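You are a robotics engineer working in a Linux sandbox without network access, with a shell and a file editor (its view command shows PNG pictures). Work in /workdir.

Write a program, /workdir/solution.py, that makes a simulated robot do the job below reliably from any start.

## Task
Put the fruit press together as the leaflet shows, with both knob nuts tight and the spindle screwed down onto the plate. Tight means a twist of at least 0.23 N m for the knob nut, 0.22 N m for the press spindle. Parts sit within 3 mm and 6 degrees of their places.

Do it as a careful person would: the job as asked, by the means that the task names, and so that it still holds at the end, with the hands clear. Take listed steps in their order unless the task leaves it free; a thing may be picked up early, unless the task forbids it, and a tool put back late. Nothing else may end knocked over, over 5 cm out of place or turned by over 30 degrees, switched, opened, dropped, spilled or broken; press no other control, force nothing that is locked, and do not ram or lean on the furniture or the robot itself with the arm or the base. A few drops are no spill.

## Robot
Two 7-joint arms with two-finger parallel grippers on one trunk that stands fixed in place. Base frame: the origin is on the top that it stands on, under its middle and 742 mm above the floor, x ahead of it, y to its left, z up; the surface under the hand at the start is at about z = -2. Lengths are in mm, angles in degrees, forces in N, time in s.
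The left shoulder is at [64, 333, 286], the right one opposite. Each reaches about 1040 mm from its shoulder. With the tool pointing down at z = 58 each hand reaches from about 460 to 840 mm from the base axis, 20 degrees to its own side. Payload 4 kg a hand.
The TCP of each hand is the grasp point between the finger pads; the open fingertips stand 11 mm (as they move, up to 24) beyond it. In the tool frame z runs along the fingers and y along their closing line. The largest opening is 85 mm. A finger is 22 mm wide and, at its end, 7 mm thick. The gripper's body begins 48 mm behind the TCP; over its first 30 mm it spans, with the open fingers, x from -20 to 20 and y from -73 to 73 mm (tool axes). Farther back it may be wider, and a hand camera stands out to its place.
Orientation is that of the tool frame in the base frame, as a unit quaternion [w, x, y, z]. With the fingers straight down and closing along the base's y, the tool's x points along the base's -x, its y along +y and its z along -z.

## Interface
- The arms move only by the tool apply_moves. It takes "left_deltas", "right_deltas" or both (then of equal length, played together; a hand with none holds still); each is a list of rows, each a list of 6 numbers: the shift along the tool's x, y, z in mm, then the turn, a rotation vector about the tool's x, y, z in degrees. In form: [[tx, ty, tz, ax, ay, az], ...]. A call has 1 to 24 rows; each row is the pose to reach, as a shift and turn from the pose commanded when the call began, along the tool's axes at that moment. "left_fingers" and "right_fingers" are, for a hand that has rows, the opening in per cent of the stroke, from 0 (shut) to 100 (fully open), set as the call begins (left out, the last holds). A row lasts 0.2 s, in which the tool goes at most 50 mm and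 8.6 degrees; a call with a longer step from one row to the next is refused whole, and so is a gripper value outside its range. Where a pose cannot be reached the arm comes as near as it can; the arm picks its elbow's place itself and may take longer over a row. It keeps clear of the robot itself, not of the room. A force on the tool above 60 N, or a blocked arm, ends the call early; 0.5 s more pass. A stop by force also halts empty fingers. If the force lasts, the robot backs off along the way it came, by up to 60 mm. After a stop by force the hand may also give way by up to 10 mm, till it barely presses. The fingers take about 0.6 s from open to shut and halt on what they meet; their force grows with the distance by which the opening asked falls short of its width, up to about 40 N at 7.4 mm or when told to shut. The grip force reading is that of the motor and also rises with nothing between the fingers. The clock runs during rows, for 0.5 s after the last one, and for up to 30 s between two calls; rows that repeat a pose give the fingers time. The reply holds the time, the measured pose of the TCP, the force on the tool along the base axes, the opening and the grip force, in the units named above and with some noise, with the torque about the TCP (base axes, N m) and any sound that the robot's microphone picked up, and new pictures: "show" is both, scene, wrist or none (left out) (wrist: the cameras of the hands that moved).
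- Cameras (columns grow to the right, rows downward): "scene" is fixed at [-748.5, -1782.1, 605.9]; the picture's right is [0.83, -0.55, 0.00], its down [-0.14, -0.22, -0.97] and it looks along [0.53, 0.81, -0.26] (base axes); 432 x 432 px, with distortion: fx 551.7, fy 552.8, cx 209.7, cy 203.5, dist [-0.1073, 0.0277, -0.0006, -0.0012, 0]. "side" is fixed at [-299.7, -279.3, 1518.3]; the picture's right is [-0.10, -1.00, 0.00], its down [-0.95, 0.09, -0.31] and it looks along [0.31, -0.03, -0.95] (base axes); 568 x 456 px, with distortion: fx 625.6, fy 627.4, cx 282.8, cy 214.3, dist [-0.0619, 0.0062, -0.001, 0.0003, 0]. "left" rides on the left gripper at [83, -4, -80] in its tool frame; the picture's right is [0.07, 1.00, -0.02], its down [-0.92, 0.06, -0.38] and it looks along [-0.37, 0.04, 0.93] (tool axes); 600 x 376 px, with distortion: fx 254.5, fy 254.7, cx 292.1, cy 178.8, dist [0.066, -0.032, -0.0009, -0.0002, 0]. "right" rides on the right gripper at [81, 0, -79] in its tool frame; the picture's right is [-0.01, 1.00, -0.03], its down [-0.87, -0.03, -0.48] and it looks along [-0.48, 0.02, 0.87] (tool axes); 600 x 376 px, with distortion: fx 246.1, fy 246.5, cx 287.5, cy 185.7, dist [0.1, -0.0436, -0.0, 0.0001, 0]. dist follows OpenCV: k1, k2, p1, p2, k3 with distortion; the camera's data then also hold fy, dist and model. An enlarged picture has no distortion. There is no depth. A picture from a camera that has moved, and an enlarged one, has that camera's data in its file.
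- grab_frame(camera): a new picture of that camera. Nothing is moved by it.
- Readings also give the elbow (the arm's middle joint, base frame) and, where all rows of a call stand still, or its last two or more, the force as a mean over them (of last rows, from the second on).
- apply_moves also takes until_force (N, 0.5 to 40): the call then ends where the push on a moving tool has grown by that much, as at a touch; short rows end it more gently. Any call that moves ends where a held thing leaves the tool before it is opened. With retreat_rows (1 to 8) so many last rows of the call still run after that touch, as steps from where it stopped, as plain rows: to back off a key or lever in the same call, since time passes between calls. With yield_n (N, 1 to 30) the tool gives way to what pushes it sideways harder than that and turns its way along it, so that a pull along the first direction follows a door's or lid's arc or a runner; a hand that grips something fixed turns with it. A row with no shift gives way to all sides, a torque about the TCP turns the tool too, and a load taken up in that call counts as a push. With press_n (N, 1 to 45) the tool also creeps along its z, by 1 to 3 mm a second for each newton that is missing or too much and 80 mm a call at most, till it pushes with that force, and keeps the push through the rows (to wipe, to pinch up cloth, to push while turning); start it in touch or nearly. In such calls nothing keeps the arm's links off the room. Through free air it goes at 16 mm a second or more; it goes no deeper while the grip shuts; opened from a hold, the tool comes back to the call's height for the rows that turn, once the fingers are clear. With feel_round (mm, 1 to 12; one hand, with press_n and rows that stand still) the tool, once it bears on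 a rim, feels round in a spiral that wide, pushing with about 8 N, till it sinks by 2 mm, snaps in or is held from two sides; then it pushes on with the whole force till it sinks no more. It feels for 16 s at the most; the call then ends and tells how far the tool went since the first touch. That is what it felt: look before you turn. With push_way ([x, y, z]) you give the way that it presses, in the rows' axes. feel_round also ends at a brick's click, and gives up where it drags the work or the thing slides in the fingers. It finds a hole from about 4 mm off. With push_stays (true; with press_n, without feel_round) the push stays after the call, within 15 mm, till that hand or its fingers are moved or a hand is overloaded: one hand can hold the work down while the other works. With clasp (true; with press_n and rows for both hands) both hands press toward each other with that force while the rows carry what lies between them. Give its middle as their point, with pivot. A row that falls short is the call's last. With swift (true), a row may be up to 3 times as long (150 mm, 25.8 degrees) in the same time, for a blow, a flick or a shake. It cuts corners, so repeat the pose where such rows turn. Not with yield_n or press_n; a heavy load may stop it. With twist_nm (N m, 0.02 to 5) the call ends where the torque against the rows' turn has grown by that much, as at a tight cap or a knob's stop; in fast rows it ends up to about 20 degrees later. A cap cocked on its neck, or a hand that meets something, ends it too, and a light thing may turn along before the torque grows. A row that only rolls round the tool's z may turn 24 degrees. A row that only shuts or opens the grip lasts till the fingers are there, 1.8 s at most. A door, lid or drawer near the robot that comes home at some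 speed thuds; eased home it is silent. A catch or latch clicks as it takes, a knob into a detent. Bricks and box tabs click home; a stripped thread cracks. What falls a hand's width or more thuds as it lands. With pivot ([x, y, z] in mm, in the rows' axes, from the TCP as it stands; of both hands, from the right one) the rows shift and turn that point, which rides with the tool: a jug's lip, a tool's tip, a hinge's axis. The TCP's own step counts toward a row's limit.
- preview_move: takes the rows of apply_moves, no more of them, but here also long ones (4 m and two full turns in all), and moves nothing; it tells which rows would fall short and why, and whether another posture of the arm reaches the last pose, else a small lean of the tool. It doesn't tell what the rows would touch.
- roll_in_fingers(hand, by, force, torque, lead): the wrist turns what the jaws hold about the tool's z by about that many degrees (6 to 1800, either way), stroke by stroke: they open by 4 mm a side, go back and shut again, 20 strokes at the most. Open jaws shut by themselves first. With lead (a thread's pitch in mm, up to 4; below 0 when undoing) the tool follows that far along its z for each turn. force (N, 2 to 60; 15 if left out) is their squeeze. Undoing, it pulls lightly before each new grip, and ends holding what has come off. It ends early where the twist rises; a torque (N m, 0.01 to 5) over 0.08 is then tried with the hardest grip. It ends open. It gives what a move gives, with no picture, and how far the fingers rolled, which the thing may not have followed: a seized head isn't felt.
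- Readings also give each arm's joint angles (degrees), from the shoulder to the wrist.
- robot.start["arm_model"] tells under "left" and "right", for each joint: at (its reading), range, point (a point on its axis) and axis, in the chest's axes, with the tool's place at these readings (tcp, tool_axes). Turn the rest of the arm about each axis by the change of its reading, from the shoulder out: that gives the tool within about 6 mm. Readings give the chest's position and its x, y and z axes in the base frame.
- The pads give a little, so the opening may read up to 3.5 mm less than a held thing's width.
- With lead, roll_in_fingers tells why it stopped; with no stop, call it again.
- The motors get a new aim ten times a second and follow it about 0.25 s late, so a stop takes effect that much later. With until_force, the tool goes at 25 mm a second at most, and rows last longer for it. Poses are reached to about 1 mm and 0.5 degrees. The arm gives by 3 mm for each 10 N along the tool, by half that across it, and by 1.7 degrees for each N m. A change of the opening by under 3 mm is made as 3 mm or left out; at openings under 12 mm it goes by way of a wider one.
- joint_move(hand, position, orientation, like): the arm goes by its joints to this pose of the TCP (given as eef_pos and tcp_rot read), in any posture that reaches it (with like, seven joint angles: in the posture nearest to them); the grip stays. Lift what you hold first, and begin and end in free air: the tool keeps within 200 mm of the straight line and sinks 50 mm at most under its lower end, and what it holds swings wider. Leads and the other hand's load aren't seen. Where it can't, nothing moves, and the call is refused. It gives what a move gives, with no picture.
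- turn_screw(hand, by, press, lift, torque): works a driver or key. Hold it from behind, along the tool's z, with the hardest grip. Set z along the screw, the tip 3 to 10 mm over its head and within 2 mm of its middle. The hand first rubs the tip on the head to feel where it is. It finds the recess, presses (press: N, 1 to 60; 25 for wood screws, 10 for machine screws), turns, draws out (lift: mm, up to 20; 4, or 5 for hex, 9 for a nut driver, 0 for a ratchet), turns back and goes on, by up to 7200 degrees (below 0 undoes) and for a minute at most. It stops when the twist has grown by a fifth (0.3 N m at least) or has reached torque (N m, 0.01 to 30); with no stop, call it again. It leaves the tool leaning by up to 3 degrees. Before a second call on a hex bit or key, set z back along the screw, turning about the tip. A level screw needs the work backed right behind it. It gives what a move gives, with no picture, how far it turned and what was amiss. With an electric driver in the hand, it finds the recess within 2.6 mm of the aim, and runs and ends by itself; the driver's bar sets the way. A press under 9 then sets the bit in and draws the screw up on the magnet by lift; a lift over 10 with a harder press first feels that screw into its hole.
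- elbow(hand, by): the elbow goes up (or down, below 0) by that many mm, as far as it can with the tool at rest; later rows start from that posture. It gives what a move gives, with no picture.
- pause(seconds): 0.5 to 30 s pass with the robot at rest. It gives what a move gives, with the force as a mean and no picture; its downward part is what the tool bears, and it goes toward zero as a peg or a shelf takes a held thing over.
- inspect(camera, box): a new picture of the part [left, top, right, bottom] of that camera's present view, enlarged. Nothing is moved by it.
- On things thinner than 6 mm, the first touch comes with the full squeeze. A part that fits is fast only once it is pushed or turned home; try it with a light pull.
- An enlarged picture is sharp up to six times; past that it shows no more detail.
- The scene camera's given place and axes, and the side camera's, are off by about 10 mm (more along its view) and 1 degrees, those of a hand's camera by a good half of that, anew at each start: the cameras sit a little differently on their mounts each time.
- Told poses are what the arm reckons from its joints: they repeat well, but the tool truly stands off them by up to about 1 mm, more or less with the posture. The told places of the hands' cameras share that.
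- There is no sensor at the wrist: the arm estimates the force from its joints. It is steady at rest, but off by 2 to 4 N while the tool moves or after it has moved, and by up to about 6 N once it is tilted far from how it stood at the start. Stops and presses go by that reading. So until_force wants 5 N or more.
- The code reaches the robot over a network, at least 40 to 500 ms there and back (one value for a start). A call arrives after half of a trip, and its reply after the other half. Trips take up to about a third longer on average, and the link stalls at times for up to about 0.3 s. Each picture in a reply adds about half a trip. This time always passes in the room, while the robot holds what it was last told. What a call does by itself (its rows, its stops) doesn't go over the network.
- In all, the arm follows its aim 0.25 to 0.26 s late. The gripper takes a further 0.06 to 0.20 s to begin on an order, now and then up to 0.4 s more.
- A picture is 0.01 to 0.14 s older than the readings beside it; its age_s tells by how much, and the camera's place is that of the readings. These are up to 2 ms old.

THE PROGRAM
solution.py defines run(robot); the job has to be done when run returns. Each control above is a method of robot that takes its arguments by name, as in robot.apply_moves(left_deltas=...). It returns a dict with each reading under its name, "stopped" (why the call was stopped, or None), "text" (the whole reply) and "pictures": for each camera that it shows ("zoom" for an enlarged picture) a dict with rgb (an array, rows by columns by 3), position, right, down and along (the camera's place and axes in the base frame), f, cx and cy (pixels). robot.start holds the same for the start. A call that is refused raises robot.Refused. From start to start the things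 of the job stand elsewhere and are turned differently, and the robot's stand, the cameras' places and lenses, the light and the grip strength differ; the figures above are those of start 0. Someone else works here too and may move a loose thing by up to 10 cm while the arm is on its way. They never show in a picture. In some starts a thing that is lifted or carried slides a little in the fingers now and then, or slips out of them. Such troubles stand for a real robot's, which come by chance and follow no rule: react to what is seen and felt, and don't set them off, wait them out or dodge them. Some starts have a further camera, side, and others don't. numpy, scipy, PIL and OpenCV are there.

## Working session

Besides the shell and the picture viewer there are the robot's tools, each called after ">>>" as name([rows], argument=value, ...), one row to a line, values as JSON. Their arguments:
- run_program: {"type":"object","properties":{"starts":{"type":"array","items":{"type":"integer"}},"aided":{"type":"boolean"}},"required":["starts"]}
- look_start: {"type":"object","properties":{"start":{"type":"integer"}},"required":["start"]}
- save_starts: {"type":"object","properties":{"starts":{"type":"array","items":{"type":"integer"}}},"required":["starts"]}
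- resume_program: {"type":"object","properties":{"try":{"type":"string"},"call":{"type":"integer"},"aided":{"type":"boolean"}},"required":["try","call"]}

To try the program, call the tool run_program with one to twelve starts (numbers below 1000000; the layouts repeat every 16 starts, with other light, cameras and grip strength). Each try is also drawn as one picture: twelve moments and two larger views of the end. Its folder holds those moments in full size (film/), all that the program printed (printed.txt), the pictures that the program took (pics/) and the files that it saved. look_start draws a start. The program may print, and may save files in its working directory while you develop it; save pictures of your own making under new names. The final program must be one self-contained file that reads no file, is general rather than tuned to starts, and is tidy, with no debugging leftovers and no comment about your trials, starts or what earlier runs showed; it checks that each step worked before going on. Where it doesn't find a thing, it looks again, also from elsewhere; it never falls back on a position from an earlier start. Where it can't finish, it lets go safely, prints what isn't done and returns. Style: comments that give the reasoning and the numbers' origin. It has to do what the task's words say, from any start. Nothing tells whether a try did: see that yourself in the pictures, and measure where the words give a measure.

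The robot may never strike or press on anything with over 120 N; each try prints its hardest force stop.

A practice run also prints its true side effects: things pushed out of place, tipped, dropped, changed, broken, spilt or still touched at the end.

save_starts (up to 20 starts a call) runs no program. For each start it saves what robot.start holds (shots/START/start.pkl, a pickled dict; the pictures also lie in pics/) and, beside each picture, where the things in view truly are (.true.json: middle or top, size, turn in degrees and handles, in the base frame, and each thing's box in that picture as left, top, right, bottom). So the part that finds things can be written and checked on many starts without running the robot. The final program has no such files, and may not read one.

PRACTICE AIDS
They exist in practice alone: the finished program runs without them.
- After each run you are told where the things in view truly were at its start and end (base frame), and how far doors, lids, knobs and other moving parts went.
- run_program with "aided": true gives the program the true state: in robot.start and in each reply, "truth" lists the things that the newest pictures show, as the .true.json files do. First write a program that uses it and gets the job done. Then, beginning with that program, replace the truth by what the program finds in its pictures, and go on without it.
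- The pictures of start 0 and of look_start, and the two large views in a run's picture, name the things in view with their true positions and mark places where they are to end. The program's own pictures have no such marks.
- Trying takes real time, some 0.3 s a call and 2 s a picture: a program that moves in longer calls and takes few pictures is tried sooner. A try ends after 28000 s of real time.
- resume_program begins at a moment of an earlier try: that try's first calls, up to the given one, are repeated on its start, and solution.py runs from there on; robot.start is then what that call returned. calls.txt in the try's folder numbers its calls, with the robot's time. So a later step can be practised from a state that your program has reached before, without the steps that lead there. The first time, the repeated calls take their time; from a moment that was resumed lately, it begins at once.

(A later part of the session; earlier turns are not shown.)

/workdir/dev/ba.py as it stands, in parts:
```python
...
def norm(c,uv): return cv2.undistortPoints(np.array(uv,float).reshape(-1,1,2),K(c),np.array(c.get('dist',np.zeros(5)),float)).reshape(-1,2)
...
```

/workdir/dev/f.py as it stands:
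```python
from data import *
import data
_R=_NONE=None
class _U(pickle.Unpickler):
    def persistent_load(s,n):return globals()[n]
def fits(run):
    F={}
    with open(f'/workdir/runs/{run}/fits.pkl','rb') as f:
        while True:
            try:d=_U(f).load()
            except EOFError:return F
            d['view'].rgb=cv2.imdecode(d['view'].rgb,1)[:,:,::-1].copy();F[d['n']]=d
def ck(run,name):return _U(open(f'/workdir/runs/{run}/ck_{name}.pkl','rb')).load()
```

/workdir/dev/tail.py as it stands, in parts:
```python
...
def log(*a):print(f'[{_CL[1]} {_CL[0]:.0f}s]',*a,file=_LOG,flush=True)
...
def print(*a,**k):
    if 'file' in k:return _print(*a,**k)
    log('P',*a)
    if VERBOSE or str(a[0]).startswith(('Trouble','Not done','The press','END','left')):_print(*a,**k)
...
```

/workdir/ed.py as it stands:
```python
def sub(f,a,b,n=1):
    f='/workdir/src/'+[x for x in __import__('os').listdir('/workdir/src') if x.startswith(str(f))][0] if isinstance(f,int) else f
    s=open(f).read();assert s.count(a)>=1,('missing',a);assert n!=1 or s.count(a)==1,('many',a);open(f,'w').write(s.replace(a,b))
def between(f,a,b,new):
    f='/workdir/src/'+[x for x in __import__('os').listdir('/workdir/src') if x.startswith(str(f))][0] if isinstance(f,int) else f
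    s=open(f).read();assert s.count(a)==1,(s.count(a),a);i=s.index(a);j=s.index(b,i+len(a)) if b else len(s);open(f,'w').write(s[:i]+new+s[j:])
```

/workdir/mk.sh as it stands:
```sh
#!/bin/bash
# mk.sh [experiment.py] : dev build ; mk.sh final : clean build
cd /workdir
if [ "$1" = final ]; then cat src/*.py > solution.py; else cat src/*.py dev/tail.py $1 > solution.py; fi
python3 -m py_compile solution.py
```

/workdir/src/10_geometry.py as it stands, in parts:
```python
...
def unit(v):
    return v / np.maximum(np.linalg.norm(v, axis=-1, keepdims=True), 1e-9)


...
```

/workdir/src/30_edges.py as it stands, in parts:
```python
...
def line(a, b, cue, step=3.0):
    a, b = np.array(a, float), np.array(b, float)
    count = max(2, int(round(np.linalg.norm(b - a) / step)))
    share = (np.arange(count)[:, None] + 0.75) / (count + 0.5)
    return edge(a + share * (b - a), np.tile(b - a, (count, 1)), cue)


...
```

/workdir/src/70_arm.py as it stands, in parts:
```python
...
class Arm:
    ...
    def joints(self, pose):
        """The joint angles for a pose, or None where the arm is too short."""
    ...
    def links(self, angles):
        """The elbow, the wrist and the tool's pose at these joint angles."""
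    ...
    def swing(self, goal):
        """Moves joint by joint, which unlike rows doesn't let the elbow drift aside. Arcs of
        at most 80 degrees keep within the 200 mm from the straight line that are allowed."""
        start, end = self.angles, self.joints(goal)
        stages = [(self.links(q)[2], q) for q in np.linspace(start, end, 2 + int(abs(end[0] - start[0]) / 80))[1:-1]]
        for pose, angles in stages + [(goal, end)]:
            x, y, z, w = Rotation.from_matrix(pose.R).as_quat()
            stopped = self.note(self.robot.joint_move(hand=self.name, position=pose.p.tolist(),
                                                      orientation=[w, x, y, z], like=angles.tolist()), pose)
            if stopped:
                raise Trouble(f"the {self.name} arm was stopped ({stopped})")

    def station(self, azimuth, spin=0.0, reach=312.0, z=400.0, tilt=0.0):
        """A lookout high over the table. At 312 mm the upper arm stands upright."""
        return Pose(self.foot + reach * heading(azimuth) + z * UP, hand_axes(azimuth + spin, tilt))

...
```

```bash
cd /workdir/dev && grep -c REFUSED ../runs/0[4-6]*/log.txt | grep -v ":0"; grep -h REFUSED ../runs/0[4-6]*/log.txt | cut -c1-150; python3 - <<'E'
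from f import *
j=ck('060_start19','stavering');a=j.arms[1];print(a.name)
for spin in (0,140):
    q0=a.joints(a.station(0,spin));q1=np.array([0,0,0,20.,0,30,0]);P=np.array([a.links(q)[2].p for q in np.linspace(q0,q1,21)])
    d=unit(P[-1]-P[0]);print(q0,np.linalg.norm(np.cross(P-P[0],d),axis=1).max(),P[::5])
E
sed -n 40,64p ../runs/060_start19/log.txt | cut -c1-170
```

```text
../runs/060_start19/log.txt:1
[22 56s]   REFUSED joint_move it found no way there; nothing moved
right
[ 0.   -0.31 -0.   89.82 -0.   90.49  0.  ] 209.32798030781512 [[ 372.   -330.    400.  ]
 [ 523.71 -330.    542.21]
 [ 596.04 -330.    757.38]
 [ 557.08 -330.    996.96]
 [ 404.59 -330.   1201.09]]
[  0.    -0.31  -0.    89.82  -0.    90.49 140.  ] 209.32798030781512 [[ 372.   -330.    400.  ]
 [ 523.71 -330.    542.21]
 [ 596.04 -330.    757.38]
 [ 557.08 -330.    996.96]
 [ 404.59 -330.   1201.09]]
[36 83s]     joint l   -> [372.0, 330.4, 399.7] F [0.7, -0.6, -0.5] Tz -0.22 op 85.1 0.1 q3 4.3 q7 140.6  
[37 87s]     joint r   -> [238.8, -74.3, 399.8] F [1.7, 0.3, 0.0] Tz 0.2 op 85.1 0.1 q3 -30.1 q7 -140.0  
[38 88s]     apply l (3, [0.0, 0.0, 0.0, 0.0, 0.0, 0.0]) {'show': 'wrist'} -> [372.2, 329.9, 400.3] F [0.8, -0.5, -0.3] Tz -0.19 op 85.1 0.1 q3 4.2 q7 140.2  
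[39 90s]     apply l (6, [0.0, 0.0, 0.0, 0.0, 0.0, -70.0]) {'show': 'wrist'} -> [372.1, 330.1, 399.9] F [1.1, -0.1, 0.3] Tz -0.15 op 85.1 0.0 q3 3.8 q7 70.4  
[40 93s]     apply l (6, [0.0, 0.0, 0.0, 0.0, 0.0, -70.0]) {'show': 'wrist'} -> [372.4, 329.9, 400.2] F [1.3, -0.9, 0.8] Tz -0.17 op 85.1 0.1 q3 3.3 q7 0.2  
[41 95s]     apply l (5, [68.0, 0.0, 0.0, 0.0, -20.0, 0.0]) {'show': 'wrist'} -> [439.5, 330.2, 399.8] F [1.7, 0.0, -0.4] Tz -0.26 op 85.1 0.1 q3 4.4 q7 1.7  
[42 97s]     apply l (8, [-121.3, 0.0, 76.1, 0.0, 45.0, 0.0]) {'show': 'wrist'} -> [300.1, 330.3, 369.7] F [0.2, 0.0, 1.0] Tz -0.28 op 85.1 0.1 q3 1.3 q7 -1.3  
[43 99s]     apply l (6, [77.9, 0.0, 3.2, 0.0, -25.0, 0.0]) {'show': 'wrist'} -> [372.1, 329.4, 399.4] F [1.5, 0.2, 0.0] Tz -0.08 op 85.1 0.0 q3 3.0 q7 -0.3  
[44 102s]     apply l (6, [0.0, 0.0, 0.0, 0.0, 0.0, -70.0]) {'show': 'wrist'} -> [372.2, 329.9, 399.6] F [1.1, 0.8, 0.5] Tz -0.13 op 85.1 0.1 q3 2.7 q7 -69.7  
[45 104s]     apply l (6, [0.0, 0.0, 0.0, 0.0, 0.0, -70.0]) {'show': 'wrist'} -> [371.9, 330.5, 399.6] F [0.5, 0.4, -0.9] Tz -0.14 op 85.1 0.0 q3 2.3 q7 -139.7  
[46 112s]     joint r   -> [371.9, -331.1, 399.9] F [0.5, -0.6, -0.3] Tz 0.05 op 85.1 0.0 q3 -8.8 q7 140.6  
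[47 120s]     joint r   -> [405.3, -330.3, 1200.8] F [-5.1, 1.1, -2.3] Tz -0.12 op 85.1 0.0 q3 -9.6 q7 0.4  
[48 124s]     joint l   -> [239.0, 585.5, 399.5] F [0.3, -0.6, -0.2] Tz -0.14 op 85.1 0.0 q3 29.9 q7 -100.1  
[49 125s]     apply l (3, [0.0, 0.0, 0.0, 0.0, 0.0, 0.0]) {'show': 'wrist'} -> [239.2, 585.2, 399.6] F [0.4, -0.5, -0.2] Tz -0.14 op 85.1 0.0 q3 29.9 q7 -100.2  
[50 128s]     apply l (7, [0.0, 0.0, 0.0, 0.0, 0.0, 100.0]) {'show': 'wrist'} -> [238.8, 585.2, 399.6] F [1.1, -0.5, -0.1] Tz -0.07 op 85.1 0.2 q3 31.1 q7 -0.5  
[51 131s]     apply l (7, [0.0, 0.0, 0.0, 0.0, 0.0, 100.0]) {'show': 'wrist'} -> [238.8, 585.5, 399.9] F [0.4, 0.6, 0.2] Tz -0.03 op 85.1 0.0 q3 33.0 q7 99.7  
[52 150s]     joint l   -> [332.1, 335.6, 297.9] F [2.1, -0.2, -0.9] Tz -0.33 op 85.1 0.0 q3 3.3 q7 103.3  
[53 152s]     apply l (2, [0.0, 0.0, 0.0, 0.0, 0.0, 0.0]) {'left_fingers': 100.0} -> [332.0, 336.1, 297.8] F [2.0, -0.3, -0.9] Tz -0.3 op 85.1 0.1 q3 3.4 q7 103.4  
[54 152s]   fit 1 press base  0.75 319 x [-1.3  -0.45 -0.61  0.    0.    0.39] at [342.68 281.62  -3.75] yaw -2.6 lean 0.0  
[55 155s]     joint l   -> [338.0, 181.0, 228.7] F [0.4, 1.4, 0.1] Tz -0.27 op 85.1 0.1 q3 -3.3 q7 91.3  
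[56 156s]     apply l (2, [0.0, 0.0, 0.0, 0.0, 0.0, 0.0]) {'left_fingers': 100.0} -> [338.2, 181.3, 228.9] F [0.4, 1.4, 0.1] Tz -0.28 op 85.1 0.0 q3 -3.3 q7 91.4  
[58 166s]     joint l   -> [338.4, 181.5, 228.3] F [1.2, 0.1, -0.3] Tz -0.18 op 85.1 0.1 q3 4.3 q7 -87.0  
[59 167s]     apply l (2, [0.0, 0.0, 0.0, 0.0, 0.0, 0.0]) {'left_fingers': 100.0} -> [338.4, 181.5, 228.3] F [1.1, 0.1, -0.3] Tz -0.18 op 85.1 0.0 q3 4.3 q7 -87.0  
[60 167s]   pin 3 post's stud [0.96 0.89] x [ 1.21 -0.46 -4.27  0.08 -0.07] at [339.29 180.53 194.43]
[61 170s]     joint l   -> [347.1, 382.2, 228.6] F [1.1, -1.0, 0.2] Tz -0.18 op 85.1 0.1 q3 5.3 q7 -93.4  
```

```bash
cd /workdir && python3 - <<'E'
from ed import *
sub(70,'''Arcs of
        at most 80 degrees keep within the 200 mm from the straight line that are allowed."""
        start, end = self.angles, self.joints(goal)
        stages = [(self.links(q)[2], q) for q in np.linspace(start, end, 2 + int(abs(end[0] - start[0]) / 80))[1:-1]]
''','''Arcs of at most
        80 degrees at the foot and 50 at the elbow keep within the allowed 200 mm of the straight line."""
        start, end = self.angles, self.joints(goal)
        count = 2 + int(np.abs((end - start)[[0, 3]] / (80, 50)).max())
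        stages = [(self.links(q)[2], q) for q in np.linspace(start, end, count)[1:-1]]
''')
E
./mk.sh; cd dev; timeout 500 python3 mock.py 0 4 1 2>&1 | tail -6
```

```text
0 ok 21  
1 ok 32  
2 ok 42  
3 ok 27  
```

>>> run_program(starts=[26,29,30,31,32,33,36], aided=true)

```text
start 26: the program ran to its end; ended at 1567 s after 871 calls; force stops 0; side effects: none; picture: runs/069_start26/film.png
truly, at the start (base frame, mm): stave ring middle [293.0, 86.0, 2.0], turned -84.0 degrees; stave middle [179.0, -367.0, 50.0], turned 101.0 degrees; stave middle [188.0, -413.0, 50.0], turned 101.0 degrees; stave middle [197.0, -459.0, 50.0], turned 101.0 degrees; stave middle [206.0, -505.0, 50.0], turned 101.0 degrees; stave middle [237.0, -356.0, 50.0], turned -81.0 degrees; stave middle [245.0, -402.0, 50.0], turned -79.0 degrees; stave middle [254.0, -448.0, 50.0], turned -79.0 degrees; stave middle [263.0, -494.0, 50.0], turned -79.0 degrees; iron hoop middle [474.0, -624.0, 1.0], turned -103.0 degrees; pressing plate middle [478.0, -325.0, 39.0], turned -67.0 degrees; cross beam middle [120.0, -21.0, 6.0], turned -96.0 degrees; knob nut middle [162.0, 224.0, -1.0], turned -103.0 degrees; knob nut middle [74.0, 185.0, -1.0], turned -109.0 degrees; press spindle middle [313.0, 264.0, 41.0], turned -52.0 degrees; leaflet middle [604.0, 14.0, 119.0], turned -91.0 degrees
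truly, at the end (base frame, mm): stave ring middle [366.0, -144.0, 26.0], turned -79.0 degrees; stave middle [366.0, -196.0, 75.0], turned -169.0 degrees; stave middle [407.0, -136.0, 75.0], turned -79.0 degrees; stave middle [399.0, -174.0, 75.0], turned -124.0 degrees; stave middle [327.0, -188.0, 75.0], turned 147.0 degrees; stave middle [346.0, -95.0, 75.0], turned 10.0 degrees; stave middle [306.0, -155.0, 75.0], turned 101.0 degrees; stave middle [385.0, -103.0, 75.0], turned -35.0 degrees; stave middle [314.0, -117.0, 75.0], turned 56.0 degrees; iron hoop middle [356.0, -146.0, 110.0], turned 27.0 degrees; pressing plate middle [356.0, -144.0, 85.0], turned -36.0 degrees; cross beam middle [355.0, -145.0, 163.0], turned -79.0 degrees; knob nut middle [373.0, -240.0, 179.0], turned 48.0 degrees; knob nut middle [338.0, -50.0, 179.0], turned 81.0 degrees; press spindle middle [355.0, -145.0, 178.0], turned 86.0 degrees; leaflet middle [604.0, 14.0, 119.0], turned -91.0 degrees
The press is put together and tight.
END ring:1.1/0 stave8:1.9/0 hoop:1.3/0 plate:1.2/0 beam:0.3/0 nut2:0.6/0 spindle:0.3/0

start 29: the program ran to its end; ended at 816 s after 497 calls; force stops 0; side effects: none; picture: runs/069_start29/film.png
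truly, at the start (base frame, mm): stave ring middle [611.0, 359.0, 8.0], turned -158.0 degrees; stave middle [150.0, 300.0, 57.0], turned 70.0 degrees; stave middle [134.0, 256.0, 57.0], turned 70.0 degrees; stave middle [119.0, 211.0, 57.0], turned 70.0 degrees; stave middle [103.0, 167.0, 57.0], turned 73.0 degrees; stave middle [206.0, 280.0, 57.0], turned -110.0 degrees; stave middle [190.0, 236.0, 57.0], turned -110.0 degrees; stave middle [174.0, 191.0, 57.0], turned -110.0 degrees; stave middle [158.0, 147.0, 57.0], turned -110.0 degrees; iron hoop middle [116.0, -191.0, 8.0], turned -171.0 degrees; pressing plate middle [679.0, 495.0, 46.0], turned -103.0 degrees; cross beam middle [405.0, 526.0, 12.0], turned -143.0 degrees; knob nut middle [590.0, 575.0, 6.0], turned -139.0 degrees; knob nut middle [581.0, 687.0, 6.0], turned -178.0 degrees; press spindle middle [314.0, 67.0, 48.0], turned -64.0 degrees; spindle block middle [314.0, 67.0, 17.0], turned -166.0 degrees
truly, at the end (base frame, mm): stave ring middle [430.0, 192.0, 33.0], turned -131.0 degrees; stave middle [457.0, 238.0, 82.0], turned -40.0 degrees; stave middle [462.0, 164.0, 82.0], turned -131.0 degrees; stave middle [383.0, 233.0, 82.0], turned 47.0 degrees; stave middle [426.0, 147.0, 82.0], turned -176.0 degrees; stave middle [389.0, 159.0, 82.0], turned 139.0 degrees; stave middle [371.0, 195.0, 82.0], turned 95.0 degrees; stave middle [474.0, 202.0, 82.0], turned -86.0 degrees; stave middle [419.0, 251.0, 82.0], turned 4.0 degrees; iron hoop middle [423.0, 200.0, 117.0], turned -93.0 degrees; pressing plate middle [517.0, 369.0, 25.0], turned -135.0 degrees; cross beam middle [405.0, 526.0, 12.0], turned -143.0 degrees; knob nut middle [590.0, 575.0, 6.0], turned -139.0 degrees;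 knob nut middle [581.0, 687.0, 6.0], turned -178.0 degrees; press spindle middle [314.0, 67.0, 48.0], turned -64.0 degrees; leaflet middle [622.0, 13.0, 129.0], turned -131.0 degrees
Trouble with the plate: the pressing plate slipped out of the fingers
Trouble with the plate: the pressing plate slipped out of the fingers
Trouble with the plate: the pressing plate slipped out of the fingers
Not done: the plate, the beam, knob nut 1, knob nut 2, the spindle
END ring:1.5/0 stave8:2.4/0 hoop:2.2/0 plate:206.1/109 beam:363.3/0 nut2:461.9/0 spindle:218.7/0

start 30: the program ran to its end; ended at 1841 s after 933 calls; force stops 0; side effects: none; picture: runs/069_start30/film.png
truly, at the start (base frame, mm): stave ring middle [247.0, 12.0, 5.0], turned -63.0 degrees; stave middle [329.0, -418.0, 53.0], turned 111.0 degrees; stave middle [345.0, -461.0, 53.0], turned 111.0 degrees; stave middle [361.0, -504.0, 53.0], turned 111.0 degrees; stave middle [378.0, -548.0, 53.0], turned 111.0 degrees; stave middle [383.0, -397.0, 53.0], turned -69.0 degrees; stave middle [399.0, -440.0, 53.0], turned -69.0 degrees; stave middle [415.0, -484.0, 53.0], turned -69.0 degrees; stave middle [432.0, -527.0, 53.0], turned -69.0 degrees; iron hoop middle [533.0, -665.0, 5.0], turned -76.0 degrees; pressing plate middle [125.0, 178.0, 42.0], turned -58.0 degrees; cross beam middle [126.0, -153.0, 9.0], turned -57.0 degrees; knob nut middle [82.0, 6.0, 3.0], turned -56.0 degrees; knob nut middle [44.0, 166.0, 3.0], turned -82.0 degrees; press spindle middle [531.0, -324.0, 44.0], turned 50.0 degrees; leaflet middle [611.0, -46.0, 137.0], turned -49.0 degrees
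truly, at the end (base frame, mm): stave ring middle [374.0, -191.0, 29.0], turned -55.0 degrees; stave middle [324.0, -226.0, 78.0], turned 125.0 degrees; stave middle [415.0, -205.0, 78.0], turned -99.0 degrees; stave middle [357.0, -247.0, 78.0], turned 170.0 degrees; stave middle [395.0, -238.0, 78.0], turned -144.0 degrees; stave middle [336.0, -155.0, 78.0], turned 35.0 degrees; stave middle [407.0, -167.0, 78.0], turned -55.0 degrees; stave middle [315.0, -189.0, 78.0], turned 81.0 degrees; stave middle [374.0, -147.0, 78.0], turned -9.0 degrees; iron hoop middle [364.0, -196.0, 113.0], turned -20.0 degrees; pressing plate middle [365.0, -197.0, 88.0], turned -107.0 degrees; cross beam middle [366.0, -197.0, 165.0], turned 125.0 degrees; knob nut middle [310.0, -119.0, 181.0], turned 140.0 degrees; knob nut middle [420.0, -275.0, 181.0], turned -62.0 degrees; press spindle middle [366.0, -197.0, 180.0], turned -130.0 degrees; leaflet middle [611.0, -46.0, 137.0], turned -49.0 degrees
The press is put together and tight.
END ring:0.7/0 stave8:1.5/1 hoop:2.2/1 plate:1.3/0 beam:0.9/0 nut2:1.2/0 spindle:1.0/0

start 31: the program ran to its end; ended at 1523 s after 824 calls; force stops 0; side effects: none; picture: runs/069_start31/film.png
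truly, at the start (base frame, mm): stave ring middle [332.0, 83.0, 7.0], turned -69.0 degrees; stave middle [261.0, -326.0, 58.0], turned 80.0 degrees; stave middle [257.0, -375.0, 58.0], turned 87.0 degrees; stave middle [252.0, -425.0, 58.0], turned 85.0 degrees; stave middle [248.0, -474.0, 58.0], turned 85.0 degrees; stave middle [323.0, -331.0, 58.0], turned -95.0 degrees; stave middle [318.0, -381.0, 58.0], turned -95.0 degrees; stave middle [314.0, -430.0, 58.0], turned -95.0 degrees; stave middle [310.0, -480.0, 58.0], turned -99.0 degrees; iron hoop middle [459.0, -599.0, 6.0], turned -93.0 degrees; pressing plate middle [440.0, -395.0, 46.0], turned -85.0 degrees; cross beam middle [164.0, 18.0, 11.0], turned -73.0 degrees; knob nut middle [42.0, 185.0, 4.0], turned -73.0 degrees; knob nut middle [211.0, 229.0, 4.0], turned -77.0 degrees; press spindle middle [304.0, 265.0, 49.0], turned 104.0 degrees; leaflet middle [607.0, -147.0, 131.0], turned -74.0 degrees
truly, at the end (base frame, mm): stave ring middle [365.0, -135.0, 32.0], turned -80.0 degrees; stave middle [345.0, -83.0, 84.0], turned 9.0 degrees; stave middle [300.0, -147.0, 85.0], turned 100.0 degrees; stave middle [322.0, -182.0, 84.0], turned 144.0 degrees; stave middle [364.0, -190.0, 84.0], turned -170.0 degrees; stave middle [407.0, -127.0, 85.0], turned -79.0 degrees; stave middle [398.0, -168.0, 84.0], turned -125.0 degrees; stave middle [385.0, -93.0, 84.0], turned -36.0 degrees; stave middle [309.0, -106.0, 84.0], turned 54.0 degrees; iron hoop middle [353.0, -137.0, 121.0], turned -22.0 degrees; pressing plate middle [355.0, -137.0, 95.0], turned -35.0 degrees; cross beam middle [354.0, -137.0, 178.0], turned -80.0 degrees; knob nut middle [336.0, -37.0, 195.0], turned -130.0 degrees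; knob nut middle [372.0, -238.0, 195.0], turned -159.0 degrees; press spindle middle [354.0, -137.0, 194.0], turned 62.0 degrees; leaflet middle [607.0, -147.0, 131.0], turned -74.0 degrees
Trouble with the hoop: the iron hoop had to be looked for
The press is put together and tight.
END ring:0.5/0 stave8:1.5/0 hoop:1.2/0 plate:1.0/0 beam:0.4/0 nut2:0.6/0 spindle:0.5/0

start 32: the program ran to its end; ended at 520 s after 283 calls; force stops 0; side effects: none; picture: runs/069_start32/film.png
truly, at the start (base frame, mm): stave ring middle [199.0, -766.0, 9.0], turned -91.0 degrees; stave middle [139.0, -482.0, 57.0], turned 49.0 degrees; stave middle [108.0, -518.0, 57.0], turned 49.0 degrees; stave middle [78.0, -553.0, 57.0], turned 49.0 degrees; stave middle [48.0, -588.0, 57.0], turned 49.0 degrees; stave middle [183.0, -520.0, 57.0], turned -128.0 degrees; stave middle [152.0, -555.0, 57.0], turned -131.0 degrees; stave middle [122.0, -591.0, 57.0], turned -131.0 degrees; stave middle [92.0, -626.0, 57.0], turned -131.0 degrees; iron hoop middle [304.0, -48.0, 8.0], turned -105.0 degrees; pressing plate middle [340.0, 133.0, 46.0], turned -63.0 degrees; cross beam middle [122.0, -67.0, 13.0], turned -95.0 degrees; knob nut middle [155.0, 217.0, 6.0], turned -84.0 degrees; knob nut middle [258.0, 179.0, 6.0], turned -114.0 degrees; press spindle middle [293.0, -550.0, 48.0], turned 132.0 degrees; leaflet middle [498.0, -239.0, 138.0], turned -90.0 degrees
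truly, at the end (base frame, mm): stave ring middle [289.0, -289.0, 33.0], turned -91.0 degrees; stave middle [329.0, -289.0, 82.0], turned -91.0 degrees; stave middle [108.0, -516.0, 57.0], turned 48.0 degrees; stave middle [77.0, -551.0, 57.0], turned 48.0 degrees; stave middle [278.0, -339.0, 82.0], turned 179.0 degrees; stave middle [182.0, -520.0, 57.0], turned -129.0 degrees; stave middle [151.0, -555.0, 57.0], turned -132.0 degrees; stave middle [155.0, -616.0, 17.0], turned -130.0 degrees; stave middle [279.0, -237.0, 82.0], turned 0.0 degrees; iron hoop middle [304.0, -48.0, 8.0], turned -105.0 degrees; pressing plate middle [340.0, 133.0, 46.0], turned -63.0 degrees; cross beam middle [122.0, -67.0, 13.0], turned -95.0 degrees; knob nut middle [155.0, 217.0, 6.0], turned -84.0 degrees; knob nut middle [258.0, 179.0, 6.0], turned -114.0 degrees; press spindle middle [293.0, -550.0, 48.0], turned 132.0 degrees; spindle block middle [293.0, -550.0, 18.0], turned -88.0 degrees
Trouble with the stave ring: the stave ring had to be looked for
Trouble with stave 4: the stave doesn't go in
Trouble with stave 4: the stave slipped out of the fingers
Trouble with stave 4: the stave had to be looked for
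Not done: stave 4, stave 5, stave 6, stave 7, stave 8, the hoop, the plate, the beam, knob nut 1, knob nut 2, the spindle
END ring:3.6/0 stave8:307.3/110 hoop:264.0/0 plate:428.5/0 beam:310.8/0 nut2:463.8/0 spindle:293.3/0

start 33: the program ran to its end; ended at 1654 s after 1017 calls; force stops 0; side effects: none; picture: runs/069_start33/film.png
truly, at the start (base frame, mm): stave ring middle [388.0, 478.0, 9.0], turned -101.0 degrees; stave middle [185.0, 157.0, 60.0], turned 84.0 degrees; stave middle [180.0, 108.0, 60.0], turned 84.0 degrees; stave middle [174.0, 58.0, 60.0], turned 84.0 degrees; stave middle [169.0, 8.0, 60.0], turned 84.0 degrees; stave middle [247.0, 151.0, 60.0], turned -93.0 degrees; stave middle [242.0, 101.0, 60.0], turned -96.0 degrees; stave middle [236.0, 51.0, 60.0], turned -96.0 degrees; stave middle [231.0, 2.0, 60.0], turned -96.0 degrees; iron hoop middle [260.0, -170.0, 9.0], turned -117.0 degrees; pressing plate middle [465.0, 614.0, 49.0], turned -110.0 degrees; cross beam middle [213.0, 472.0, 13.0], turned -93.0 degrees; knob nut middle [272.0, 742.0, 7.0], turned -132.0 degrees; knob nut middle [356.0, 618.0, 7.0], turned -106.0 degrees; press spindle middle [447.0, -36.0, 51.0], turned 121.0 degrees; spindle block middle [447.0, -35.0, 18.0], turned -115.0 degrees
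truly, at the end (base frame, mm): stave ring middle [405.0, 221.0, 35.0], turned -100.0 degrees; stave middle [340.0, 233.0, 87.0], turned 80.0 degrees; stave middle [349.0, 192.0, 87.0], turned 124.0 degrees; stave middle [426.0, 178.0, 87.0], turned -146.0 degrees; stave middle [384.0, 169.0, 87.0], turned 169.0 degrees; stave middle [448.0, 213.0, 87.0], turned -100.0 degrees; stave middle [439.0, 255.0, 87.0], turned -55.0 degrees; stave middle [363.0, 269.0, 87.0], turned 35.0 degrees; stave middle [403.0, 277.0, 88.0], turned -10.0 degrees; iron hoop middle [394.0, 222.0, 126.0], turned -68.0 degrees; pressing plate middle [394.0, 223.0, 98.0], turned -161.0 degrees; cross beam middle [395.0, 224.0, 181.0], turned -101.0 degrees; knob nut middle [413.0, 324.0, 198.0], turned 34.0 degrees; knob nut middle [375.0, 122.0, 198.0], turned 52.0 degrees; press spindle middle [395.0, 224.0, 197.0], turned 150.0 degrees; leaflet middle [697.0, 228.0, 133.0], turned -92.0 degrees
The press is put together and tight.
END ring:0.8/0 stave8:1.3/2 hoop:2.0/1 plate:0.7/0 beam:1.4/0 nut2:0.8/0 spindle:1.4/0

start 36: the program ran to its end; ended at 1702 s after 937 calls; force stops 0; side effects: none; picture: runs/069_start36/film.png
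truly, at the start (base frame, mm): stave ring middle [606.0, -631.0, 10.0], turned -62.0 degrees; stave middle [197.0, -514.0, 60.0], turned 131.0 degrees; stave middle [228.0, -550.0, 60.0], turned 131.0 degrees; stave middle [259.0, -586.0, 60.0], turned 131.0 degrees; stave middle [290.0, -623.0, 60.0], turned 131.0 degrees; stave middle [242.0, -475.0, 60.0], turned -49.0 degrees; stave middle [273.0, -511.0, 60.0], turned -49.0 degrees; stave middle [304.0, -548.0, 60.0], turned -49.0 degrees; stave middle [336.0, -584.0, 60.0], turned -49.0 degrees; iron hoop middle [247.0, -42.0, 10.0], turned -10.0 degrees; pressing plate middle [146.0, 89.0, 49.0], turned -25.0 degrees; cross beam middle [121.0, -203.0, 15.0], turned -50.0 degrees; knob nut middle [115.0, -4.0, 8.0], turned -67.0 degrees; knob nut middle [69.0, 43.0, 8.0], turned -64.0 degrees; press spindle middle [538.0, -379.0, 51.0], turned 144.0 degrees; leaflet middle [560.0, -97.0, 125.0], turned -44.0 degrees
truly, at the end (base frame, mm): stave ring middle [336.0, -253.0, 35.0], turned -55.0 degrees; stave middle [380.0, -268.0, 85.0], turned -101.0 degrees; stave middle [318.0, -311.0, 85.0], turned 171.0 degrees; stave middle [284.0, -290.0, 85.0], turned 125.0 degrees; stave middle [357.0, -303.0, 85.0], turned -145.0 degrees; stave middle [370.0, -229.0, 85.0], turned -55.0 degrees; stave middle [337.0, -208.0, 85.0], turned -11.0 degrees; stave middle [276.0, -250.0, 85.0], turned 80.0 degrees; stave middle [298.0, -216.0, 85.0], turned 34.0 degrees; iron hoop middle [328.0, -260.0, 121.0], turned -33.0 degrees; pressing plate middle [327.0, -260.0, 95.0], turned -90.0 degrees; cross beam middle [327.0, -259.0, 175.0], turned -56.0 degrees; knob nut middle [383.0, -341.0, 191.0], turned -86.0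 degrees; knob nut middle [271.0, -179.0, 191.0], turned -101.0 degrees; press spindle middle [327.0, -259.0, 191.0], turned 2.0 degrees; leaflet middle [560.0, -97.0, 125.0], turned -44.0 degrees
The press is put together and tight.
END ring:0.3/0 stave8:1.2/1 hoop:1.1/0 plate:1.2/0 beam:0.7/0 nut2:1.4/0 spindle:0.9/0
```

```bash
cd /workdir && awk '/STEP the plate/{f=1} f' runs/069_start29/log.txt | cut -c1-250 | head -75
```

```text
[446 733s] STEP the plate
[446 733s] TAKE pressing plate [676.   494.    -2.81] left cost 8.4 grip [ 0.   0.  99.3] yaw 40 tilt 0
[447 737s]     apply l (4, [0.0, 0.0, 0.0, 0.0, 0.0, 0.0]) {'left_fingers': 45.2} -> [484.2, 104.8, 286.1] F [-0.5, -0.9, -1.6] Tz -0.03 op 38.5 0.0 q3 2.5 q7 -138.6  
[448 744s]     joint l   -> [676.3, 494.2, 190.7] F [-1.2, -0.4, -1.2] Tz 0.02 op 38.5 0.1 q3 -1.7 q7 -25.7  
[449 745s]     apply l (3, [0.0, 0.0, 24.7, 0.0, 0.0, 0.0]) {'left_fingers': 45.2} -> [675.7, 493.9, 166.7] F [0.8, -0.9, -3.7] Tz -0.05 op 38.5 0.0 q3 -1.6 q7 -25.8  
[450 745s]   fit 149 pressing plate  0.80 132 x [ 1.67  0.55 -0.25  0.    0.    0.  ] at [677.67 494.55  -3.06] yaw 0.0 lean 0.0  TRUE-fit [1.3, 0.4, 0.6] tilt 0
[451 747s]     apply l (8, [1.6, 0.6, 32.3, 0.0, 0.0, 0.0]) {'until_force': 12} -> [677.0, 494.7, 134.6] F [0.0, -0.5, 0.5] Tz -0.08 op 38.5 0.1 q3 -1.5 q7 -25.7  
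[452 747s]   fit 150 pressing plate  0.77 132 x [-0.54 -1.02 -0.55  0.    0.    0.  ] at [677.13 493.53  -3.61] yaw 0.0 lean 0.0  TRUE-fit [1.9, 1.5, 1.2] tilt 0
[453 750s]     apply l (9, [-1.1, 0.4, 38.5, 0.0, 0.0, 0.0]) {'until_force': 12} -> [677.4, 493.8, 95.7] F [-0.2, 0.1, 1.4] Tz 0.04 op 38.5 0.1 q3 -1.4 q7 -25.8  
[454 751s]     apply l (4, [0.0, 0.0, 0.0, 0.0, 0.0, 0.0]) {'left_fingers': 0.0} -> [677.5, 493.7, 96.0] F [0.4, -0.2, 1.5] Tz -0.03 op 24.5 63.3 q3 -1.4 q7 -25.8  
[455 753s]     apply l (7, [0.0, 0.0, -55.0, 0.0, 0.0, 0.0])  -> [677.1, 493.5, 150.6] F [-1.4, -1.1, -2.8] Tz -0.07 op 0.0 51.6 q3 -1.2 q7 -25.7 stopped in row 7 (left hand): the held thing left the tool; the commanded pose is now the measured one [
[455 753s] P Trouble with the plate: the pressing plate slipped out of the fingers
[456 755s]     apply l (4, [0.0, 0.0, 0.0, 0.0, 0.0, 0.0]) {'left_fingers': 23.5} -> [677.1, 493.5, 150.6] F [-1.1, -1.3, -2.9] Tz -0.07 op 20.2 0.0 q3 -1.2 q7 -25.7  
[457 758s]     apply l (13, [0.0, -0.1, -70.0, 0.0, 0.0, 0.0])  -> [677.0, 493.3, 221.2] F [1.2, -0.7, -3.3] Tz -0.09 op 20.2 0.1 q3 -0.9 q7 -25.4  
[458 762s]     joint l   -> [616.2, 377.6, 241.6] F [1.4, 1.9, -1.9] Tz -0.06 op 20.2 0.0 q3 2.6 q7 -86.2  
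[459 763s]     apply l (2, [0.0, 0.0, 0.0, 0.0, 0.0, 0.0]) {'left_fingers': 100.0} -> [616.2, 377.6, 241.5] F [1.6, 2.0, -2.0] Tz -0.03 op 85.0 0.0 q3 2.6 q7 -86.2  
[461 763s]   fit 151 pressing plate  0.80 132 x [ 1.24 -0.31 -0.26  0.    0.    0.  ] at [694.23 494.9   -3.07] yaw -0.0 lean 0.0  TRUE-fit [1.8, 0.1, 0.6] tilt 0
[461 763s] TAKE pressing plate [694.23 494.9   -3.07] left cost 8.5 grip [ 0.   0.  99.3] yaw 20 tilt 0
[462 766s]     apply l (4, [0.0, 0.0, 0.0, 0.0, 0.0, 0.0]) {'left_fingers': 45.2} -> [616.2, 377.6, 241.5] F [1.6, 2.0, -2.1] Tz -0.04 op 38.5 0.1 q3 2.6 q7 -86.2  
[463 771s]     joint l   -> [694.6, 494.7, 191.3] F [-0.8, -1.4, -2.1] Tz 0.01 op 38.5 0.0 q3 -0.3 q7 -5.3  
[464 772s]     apply l (3, [0.0, 0.0, 25.0, 0.0, 0.0, 0.0]) {'left_fingers': 45.2} -> [694.1, 495.0, 166.3] F [-1.5, -0.7, -1.1] Tz -0.05 op 38.5 0.0 q3 -0.3 q7 -5.3  
[465 772s]   fit 152 pressing plate  0.82 132 x [ 0.45 -0.04 -0.16  0.    0.    0.  ] at [694.68 494.86  -3.23] yaw -0.0 lean 0.0  TRUE-fit [1.3, 0.1, 0.8] tilt 0
[466 774s]     apply l (8, [0.4, 0.2, 32.2, 0.0, 0.0, 0.0]) {'until_force': 12} -> [694.3, 494.9, 133.8] F [-1.5, -0.8, 0.1] Tz 0.06 op 38.5 0.1 q3 -0.3 q7 -5.4  
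[467 774s]   fit 153 pressing plate  0.75 132 x [ 0.1  -0.34 -0.14  0.    0.    0.  ] at [694.78 494.52  -3.37] yaw -0.0 lean 0.0  TRUE-fit [1.2, 0.5, 0.9] tilt 0
[468 777s]     apply l (9, [-0.0, 0.4, 38.1, 0.0, 0.0, 0.0]) {'until_force': 12} -> [695.0, 494.4, 95.7] F [-0.6, -1.4, -0.1] Tz 0.11 op 38.5 0.2 q3 -0.2 q7 -5.4  
[469 778s]     apply l (4, [0.0, 0.0, 0.0, 0.0, 0.0, 0.0]) {'left_fingers': 0.0} -> [695.1, 494.5, 96.0] F [-0.4, -1.4, 0.4] Tz 0.14 op 24.5 64.0 q3 -0.2 q7 -5.4  
[470 780s]     apply l (7, [0.0, 0.0, -55.0, 0.0, 0.0, 0.0])  -> [694.6, 494.7, 151.0] F [-0.7, -0.7, -4.2] Tz -0.07 op 24.5 63.5 q3 -0.1 q7 -5.3  
[471 780s]   fit 154 pressing plate HELD 0.74 118 x [-0.04 -0.19 -0.15 -0.07  0.61 -0.01] at [693.49 494.12  51.48] yaw -0.1 lean 0.6  TRUE-fit [2.0, 1.6, 1.1] tilt 0
[472 780s]   fit 155 pressing plate HELD 0.80 118 x [-0.41 -0.2  -0.47 -0.12  3.35 -0.01] at [693.53 494.05  51.16] yaw -0.1 lean 0.4 (27 guesses) TRUE-fit [2.2, 1.8, 1.4] tilt 0
[473 783s]     apply l (4, [-68.4, -6.6, 0.0, 0.0, 0.0, 0.0])  -> [627.9, 476.9, 150.4] F [1.2, 0.6, -3.6] Tz 0.02 op 24.5 63.3 q3 -0.5 q7 -5.6  
[474 785s]     joint l   -> [545.6, 300.4, 150.9] F [-0.7, -2.2, -1.9] Tz -0.14 op 24.5 63.4 q3 0.1 q7 -12.4  
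[475 786s]     apply l (5, [42.7, 9.6, 0.0, 0.0, 0.0, 0.0])  -> [590.1, 297.5, 150.8] F [-1.6, -1.9, -1.4] Tz -0.07 op 0.0 51.2 q3 0.3 q7 -12.3 stopped in row 5 (left hand): the held thing left the tool; the commanded pose is now the measured one ['s
[475 786s] P Trouble with the plate: the pressing plate slipped out of the fingers
[476 788s]     apply l (4, [0.0, 0.0, 0.0, 0.0, 0.0, 0.0]) {'left_fingers': 23.5} -> [590.0, 297.5, 150.7] F [-1.4, -1.8, -1.4] Tz -0.07 op 20.2 0.1 q3 0.3 q7 -12.3  
[477 791s]     apply l (13, [-0.0, 0.1, -70.0, 0.0, 0.0, 0.0])  -> [589.7, 297.5, 220.9] F [0.3, -2.0, -3.4] Tz -0.09 op 20.2 0.0 q3 0.4 q7 -12.3  
[478 793s]     joint l   -> [598.2, 291.2, 274.0] F [-1.6, -2.7, -2.8] Tz -0.08 op 20.2 0.0 q3 -1.7 q7 -4.8  
[479 794s]     apply l (2, [0.0, 0.0, 0.0, 0.0, 0.0, 0.0]) {'left_fingers': 100.0} -> [598.2, 291.1, 274.2] F [-1.5, -2.9, -2.7] Tz -0.07 op 85.3 0.0 q3 -1.6 q7 -4.8  
[481 794s]   fit 156 pressing plate  0.88 132 x [-0.48  0.32 -0.17  0.    0.    0.  ] at [598.51 299.14  -2.98] yaw -10.8 lean 0.0  TRUE-fit [1.5, 0.9, 0.5] tilt 0
[481 794s] TAKE pressing plate [598.51 299.14  -2.98] left cost 8.4 grip [ 0.   0.  99.3] yaw -20 tilt 0
[482 797s]     apply l (4, [0.0, 0.0, 0.0, 0.0, 0.0, 0.0]) {'left_fingers': 45.2} -> [598.2, 291.1, 274.2] F [-1.5, -2.9, -3.0] Tz -0.05 op 38.9 0.1 q3 -1.6 q7 -4.8  
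[483 799s]     joint l   -> [598.5, 299.2, 191.0] F [-0.5, -1.1, 0.8] Tz -0.15 op 38.9 0.0 q3 -0.8 q7 27.4  
[484 800s]     apply l (3, [0.0, 0.0, 24.9, 0.0, 0.0, 0.0]) {'left_fingers': 45.2} -> [598.9, 299.1, 165.9] F [-1.6, -1.1, -0.4] Tz -0.01 op 38.9 0.1 q3 -0.8 q7 27.3  
[485 800s]   fit 157 pressing plate  0.77 132 x [ 0.52  0.08 -0.21  0.    0.    0.  ] at [599.04 299.12  -3.19] yaw -10.8 lean 0.0  TRUE-fit [1.0, 0.9, 0.7] tilt 0
[486 803s]     apply l (8, [0.5, -0.3, 32.2, 0.0, 0.0, -0.0]) {'until_force': 12} -> [598.5, 299.0, 133.7] F [-0.3, -0.1, -0.3] Tz -0.03 op 38.9 0.1 q3 -0.9 q7 27.2  
[487 803s]   fit 158 pressing plate  0.71 132 x [-0.2   0.07 -0.18  0.    0.    0.  ] at [598.85 299.23  -3.37] yaw -10.8 lean 0.0  TRUE-fit [1.1, 0.8, 0.9] tilt 0
[488 805s]     apply l (9, [-0.2, 0.0, 38.2, 0.0, 0.0, 0.0]) {'until_force': 12} -> [599.0, 299.2, 95.7] F [-1.3, -1.7, -1.3] Tz 0.0 op 38.9 0.1 q3 -0.9 q7 27.1  
[489 807s]     apply l (4, [0.0, 0.0, 0.0, 0.0, 0.0, 0.0]) {'left_fingers': 0.0} -> [599.0, 299.1, 95.8] F [-1.1, -2.4, -0.7] Tz 0.03 op 24.5 63.3 q3 -0.9 q7 27.1  
[490 809s]     apply l (7, [0.0, 0.0, -55.0, 0.0, 0.0, 0.0])  -> [599.4, 299.4, 150.6] F [0.5, -2.2, -2.8] Tz -0.04 op 24.5 63.9 q3 -1.1 q7 27.2  
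[491 809s]   fit 159 pressing plate HELD 0.65 118 x [-0.04 -0.13  0.02  0.01  0.17 -0.  ] at [598.94 299.59  51.44] yaw -10.8 lean 0.2  TRUE-fit [0.9, 0.5, 1.1] tilt 0
[492 809s]   fit 160 pressing plate HELD 0.75 118 x [ 0.08 -0.15  0.31 -0.1  -1.98 -0.  ] at [597.86 300.01  51.75] yaw -10.8 lean 1.0 (27 guesses) TRUE-fit [1.4, 0.4, 0.8] tilt 0
[493 811s]     apply l (7, [0.0, 0.0, -175.4, 0.0, 0.0, 0.0])  -> [598.6, 299.3, 326.3] F [0.1, 0.2, -2.6] Tz -0.01 op 0.0 51.1 q3 -1.3 q7 27.3 stopped in row 7 (left hand): the held thing left the tool; the commanded pose is now the measured one ['h
[493 811s] P Trouble with the plate: the pressing plate slipped out of the fingers
[493 811s] CHECKPOINT clearingthehands 493
[493 811s] STEP clearing the hands
[494 813s]     apply l (4, [0.0, 0.0, 0.0, 0.0, 0.0, 0.0]) {'left_fingers': 23.5} -> [598.7, 299.3, 326.6] F [-0.2, 0.4, -2.0] Tz 0.03 op 20.2 0.0 q3 -1.3 q7 27.3  
[495 816s]     apply l (13, [-0.1, 0.2, -70.0, 0.0, 0.0, 0.0])  -> [598.6, 299.5, 395.9] F [-0.7, -0.8, -2.6] Tz 0.03 op 20.2 0.1 q3 -1.1 q7 27.4  
[495 816s] P Not done: the plate, the beam, knob nut 1, knob nut 2, the spindle
[497 816s] end stave ring [1.33 0.32 0.53] 0
[497 816s] end stave [2.27 0.84 0.13] 0
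[497 816s] end stave [ 2.21 -0.13  0.13] 0
[497 816s] end stave [1.29 0.9  0.13] 0
[497 816s] end stave [1.15 0.3  0.13] 0
[497 816s] end stave [2.   0.57 0.13] 0
[497 816s] end stave [1.67 0.99 0.13] 0
[497 816s] end stave [ 1.84 -0.22  0.13] 0
[497 816s] end stave [1.71 1.23 0.13] 0
[497 816s] end iron hoop [1.16 1.85 0.23] 0
[497 816s] end pressing plate [-37.35 191.36 -66.75] 109
[497 816s] end cross beam [-224.54  237.77 -158.31] 0
[497 816s] end knob nut [-115.88  298.4  -180.3 ] 0
[497 816s] end knob nut [-195.56  377.63 -180.3 ] 0
[497 816s] end press spindle [   4.86 -170.07 -137.36] 0
[497 816s] P END ring:1.5/0 stave8:2.4/0 hoop:2.2/0 plate:206.1/109 beam:363.3/0 nut2:461.9/0 spindle:218.7/0
[497 816s] real 950 cpu 76 MB 347
```

```bash
cd /workdir && grep -n "class Plate" -A32 src/60_things.py; sed -n 1,75p src/60_things.py
```

```text
215:class Plate(Thing):
216-    name, symmetry, tumbles = "pressing plate", 0, True
217-    TOP = 103
218-    blocks = [drum(0, 0, 44, 0, 14), drum(0, 0, 13, 14, TOP)]
219-    pattern = np.vstack([arc(14 * UP, 44, WARM, count=50), arc(TOP * UP, 13, YELLOW, count=30)])
220-
221-    def outline(self, eye):
222-        cap = arc(102.5 * UP, 13, ANY)
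223-        if np.hypot(eye[0], eye[1]) < 30:  # from overhead, the cap hides the stem
224-            return np.vstack([cap, arc(13.5 * UP, 43.8, ANY, count=24)])
225-        return np.vstack([cap, arc(13.5 * UP, 43.8, ANY, count=50), rod(30 * UP, 98 * UP, 13, eye, ANY)])
226-
227-    def grips(self):
228-        return [self.pinch(slanted(11, yaw, tilt) + 91 * UP, yaw, tilt, 26, 14)
229-                for yaw in range(0, 360, 20) for tilt in range(-30, 31, 10)]
230-
231-
232-class Beam(Thing):
233-    name, symmetry, play, tumbles = "cross beam", 2, 1.2, True
234-    TOP, BUSH = 24, 32
235-    blocks = [box(0, 0, 36, 244, 0, TOP), drum(0, 0, 14, TOP, BUSH)]
236-    pattern = np.vstack([rectangle(TOP * UP, 36, 244, RED, step=5), arc(BUSH * UP, 14, YELLOW, count=20)])
237-
238-    def outline(self, eye):
239-        return np.vstack([rectangle(self.TOP * UP, 35.6, 243.6, ANY, step=4), arc(self.BUSH * UP, 14.1, ANY),
240-                          arc(self.BUSH * UP, 9.6, ANY, count=24),
241-                          *[arc((0, y, self.TOP), 4.65, ANY, count=16) for y in Press.POSTS]])
242-
243-    def grips(self):
244-        return [self.pinch(slanted(8, yaw, tilt) + (0, y, 14), yaw, tilt, 36, 14, abs(y) / 20)
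245-                for yaw in (90, -90) for tilt in range(-30, 31, 10) for y in (0, -30, 30, -55, 55)]
246-
247-
# ------------------------------------------------------------------------------ the things
# All sizes were measured on the kit with the hand cameras. The whole kit is larger or smaller
# by one common factor, `scale`. A thing's frame lies in the middle of its foot.

Grip = namedtuple("Grip", "pose width opening cost")


def box(x, y, length, width, bottom, top):
    return x, y, length / 2, width / 2, 0, bottom, top


def drum(x, y, radius, bottom, top):
    return x, y, 0, 0, radius, bottom, top


class Thing:
    """Something on the table. `blocks` enclose it; `pattern` is its outline from far above."""

    name, blocks, pattern = "", (), None
    symmetry = 1  # how many turns about its axis look alike; 0 for a round thing
    sag = 0.3  # by how many degrees it may droop across the pads
    swivel = 1.5  # by how many degrees it may swing between them
    rise = 25  # by how much it must be lifted to come free of its place
    play = 2.0  # by how much it may miss its counterpart and still slide in
    slack = 4.0  # by how much it may then seem too high
    tumbles = False  # whether it would roll away or overturn after a high fall

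    def __init__(self, pose, scale=1.0):
        self.pose, self.scale = pose, scale
        self.stood = pose  # where it was last picked up
        self.lost = False  # it has left the fingers unasked, or wasn't where it had been put

    def outline(self, eye):
        """What an eye at this point of the thing's own frame sees of it."""
        return self.pattern

    def screened(self, edges, eye):
        """For each sample, whether its own body lies before it, and whether behind it."""
        sight = unit(eye - edges[:, :3])[:, None] * np.arange(1, 60)[:, None]
        return [self.encloses(edges[:, None, :3] + way * sight).any(1) for way in (1, -1)]

    def at(self, x=0.0, y=0.0, z=0.0, yaw=0.0):
        return self.pose @ upright(self.scale * np.array([x, y, z]), yaw)

    @property
    def height(self):
        return self.scale * max(block[6] for block in self.blocks)

    @property
    def radius(self):
        return self.scale * max(np.hypot(abs(x) + a, abs(y) + b) + r for x, y, a, b, r, _, _ in self.blocks)

    def distance(self, points, solid_below=True):
        """From points to its surface. To a hand that comes from above, all under it is solid."""
        blocks = np.array(self.blocks, float)
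        p = self.pose.inverse()(points)[..., None, :] / self.scale
        off = np.abs(p[..., :2] - blocks[:, :2]) - blocks[:, 2:4]
        side = np.linalg.norm(np.maximum(off, 0), axis=-1) + np.minimum(off.max(-1), 0) - blocks[:, 4]
        under = -np.inf if solid_below else blocks[:, 5] - p[..., 2]
        return self.scale * np.maximum(np.maximum(side, under), p[..., 2] - blocks[:, 6]).min(-1)

    def rims(self):
        """Points round the upper and lower edges of its blocks, in its own frame."""
        around = np.array([heading(a)[:2] for a in np.arange(0, 360, 22.5)])
        square = around / np.abs(around).max(1, keepdims=True)
        return self.scale * np.array([(*p, z) for x, y, a, b, r, bottom, top in self.blocks
                                      for p in (x, y) + square * (a, b) + around * r for z in (bottom, top)])

    def pinch(self, tip, yaw, tilt, width, spare, cost=0.0):
        """A grip on `width` with the middle of the fingertips at `tip`, from `spare` mm wider."""
        axes, width = hand_axes(yaw, tilt), width * self.scale
        return Grip(Pose(self.scale * np.array(tip) - fingertip(width) * axes[:, 2], axes),
                    width, width + spare, cost + abs(tilt) / 12)
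```

```bash
cd /workdir && grep -h "left the tool" runs/069_start{29,32}/log.txt | cut -c130-420; cat > dev/slips.py <<'E'
import glob,re,collections
C=collections.Counter();S=collections.Counter()
for f in sorted(glob.glob('/workdir/runs/0[4-9]*_start*/log.txt')):
    cur=None;ev=[]
    for l in open(f):
        m=re.search(r'TAKE ([a-z ]+) \[',l)
        if m:cur=m.group(1).split()[-1];C[cur]+=1;ev.append(cur[:2])
        if 'left the tool' in l and cur:S[cur]+=1;ev[-1]=ev[-1].upper()+'!'
        m=re.search(r'HELD (\S+) \d+ x \[(.*?)\]',l)
    if any('!' in e for e in ev):print(f.split('/')[3],' '.join(ev))
print(C,S)
E
python3 dev/slips.py
```

```text
q3 -1.2 q7 -25.7 stopped in row 7 (left hand): the held thing left the tool; the commanded pose is now the measured one ['stopped in row 7 (left hand): the held thing left the tool; the commanded pose is now the measured one']
3 0.3 q7 -12.3 stopped in row 5 (left hand): the held thing left the tool; the commanded pose is now the measured one ['stopped in row 5 (left hand): the held thing left the tool; the commanded pose is now the measured one']
3 -1.3 q7 27.3 stopped in row 7 (left hand): the held thing left the tool; the commanded pose is now the measured one ['heard: thud', 'stopped in row 7 (left hand): the held thing left the tool; the commanded pose is now the measured one']
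 3.3 q7 -27.9 stopped in row 5 (right hand): the held thing left the tool; the commanded pose is now the measured one ['stopped in row 5 (right hand): the held thing left the tool; the commanded pose is now the measured one']
046_start0 ri st st st st st st st st ho HO!
046_start4 ri st st st st st st st st ho pl pl be be nu NU!
046_start5 ri st st st st st st st st ho PL! pl be nu nu sp sp
049_start8 ri st st st st st st st st st ho PL! pl be nu nu sp
049_start9 ri st st st st st st st st HO! pl BE! be nu nu sp
051_start10 RI! ri st st st st st st st st st ho pl be be nu nu sp
051_start14 ri st st st st st st st st HO! pl be nu nu sp
057_start0 ri st st st st st st st st HO! pl pl pl be nu nu sp
057_start11 ri ri st st st st st st st st ho PL! pl pl BE! be nu nu nu sp
057_start5 ri st st st st st st st st HO!! pl be nu nu sp
058_start17 RI! ri st st st st st st st st HO! pl pl pl be nu nu sp
058_start22 ri st st st st st st st st HO! pl be nu nu sp
060_start18 ri st st st st st st st st HO! pl pl pl pl pl be nu nu sp
060_start21 ri st st st st st st st st ho pl be nu NU! nu sp
060_start23 ri ri st st st st st st st st HO! pl be nu nu sp
060_start25 ri st st st st st st st st HO!!!!!!!
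060_start27 ri RI! ri st st st st st st st st ho pl be NU!
067_start27 NU! nu nu sp
069_start29 ri st st st st st st st st ho PL! PL! PL!
069_start32 ri ri st st st ST! st
069_start33 ri st st st st st st st st HO!!!!!! pl be nu nu sp
Counter({'stave': 352, 'nut': 96, 'plate': 81, 'hoop': 56, 'ring': 54, 'beam': 52, 'spindle': 38}) Counter({'hoop': 23, 'plate': 6, 'nut': 4, 'ring': 3, 'beam': 2, 'stave': 1})
```

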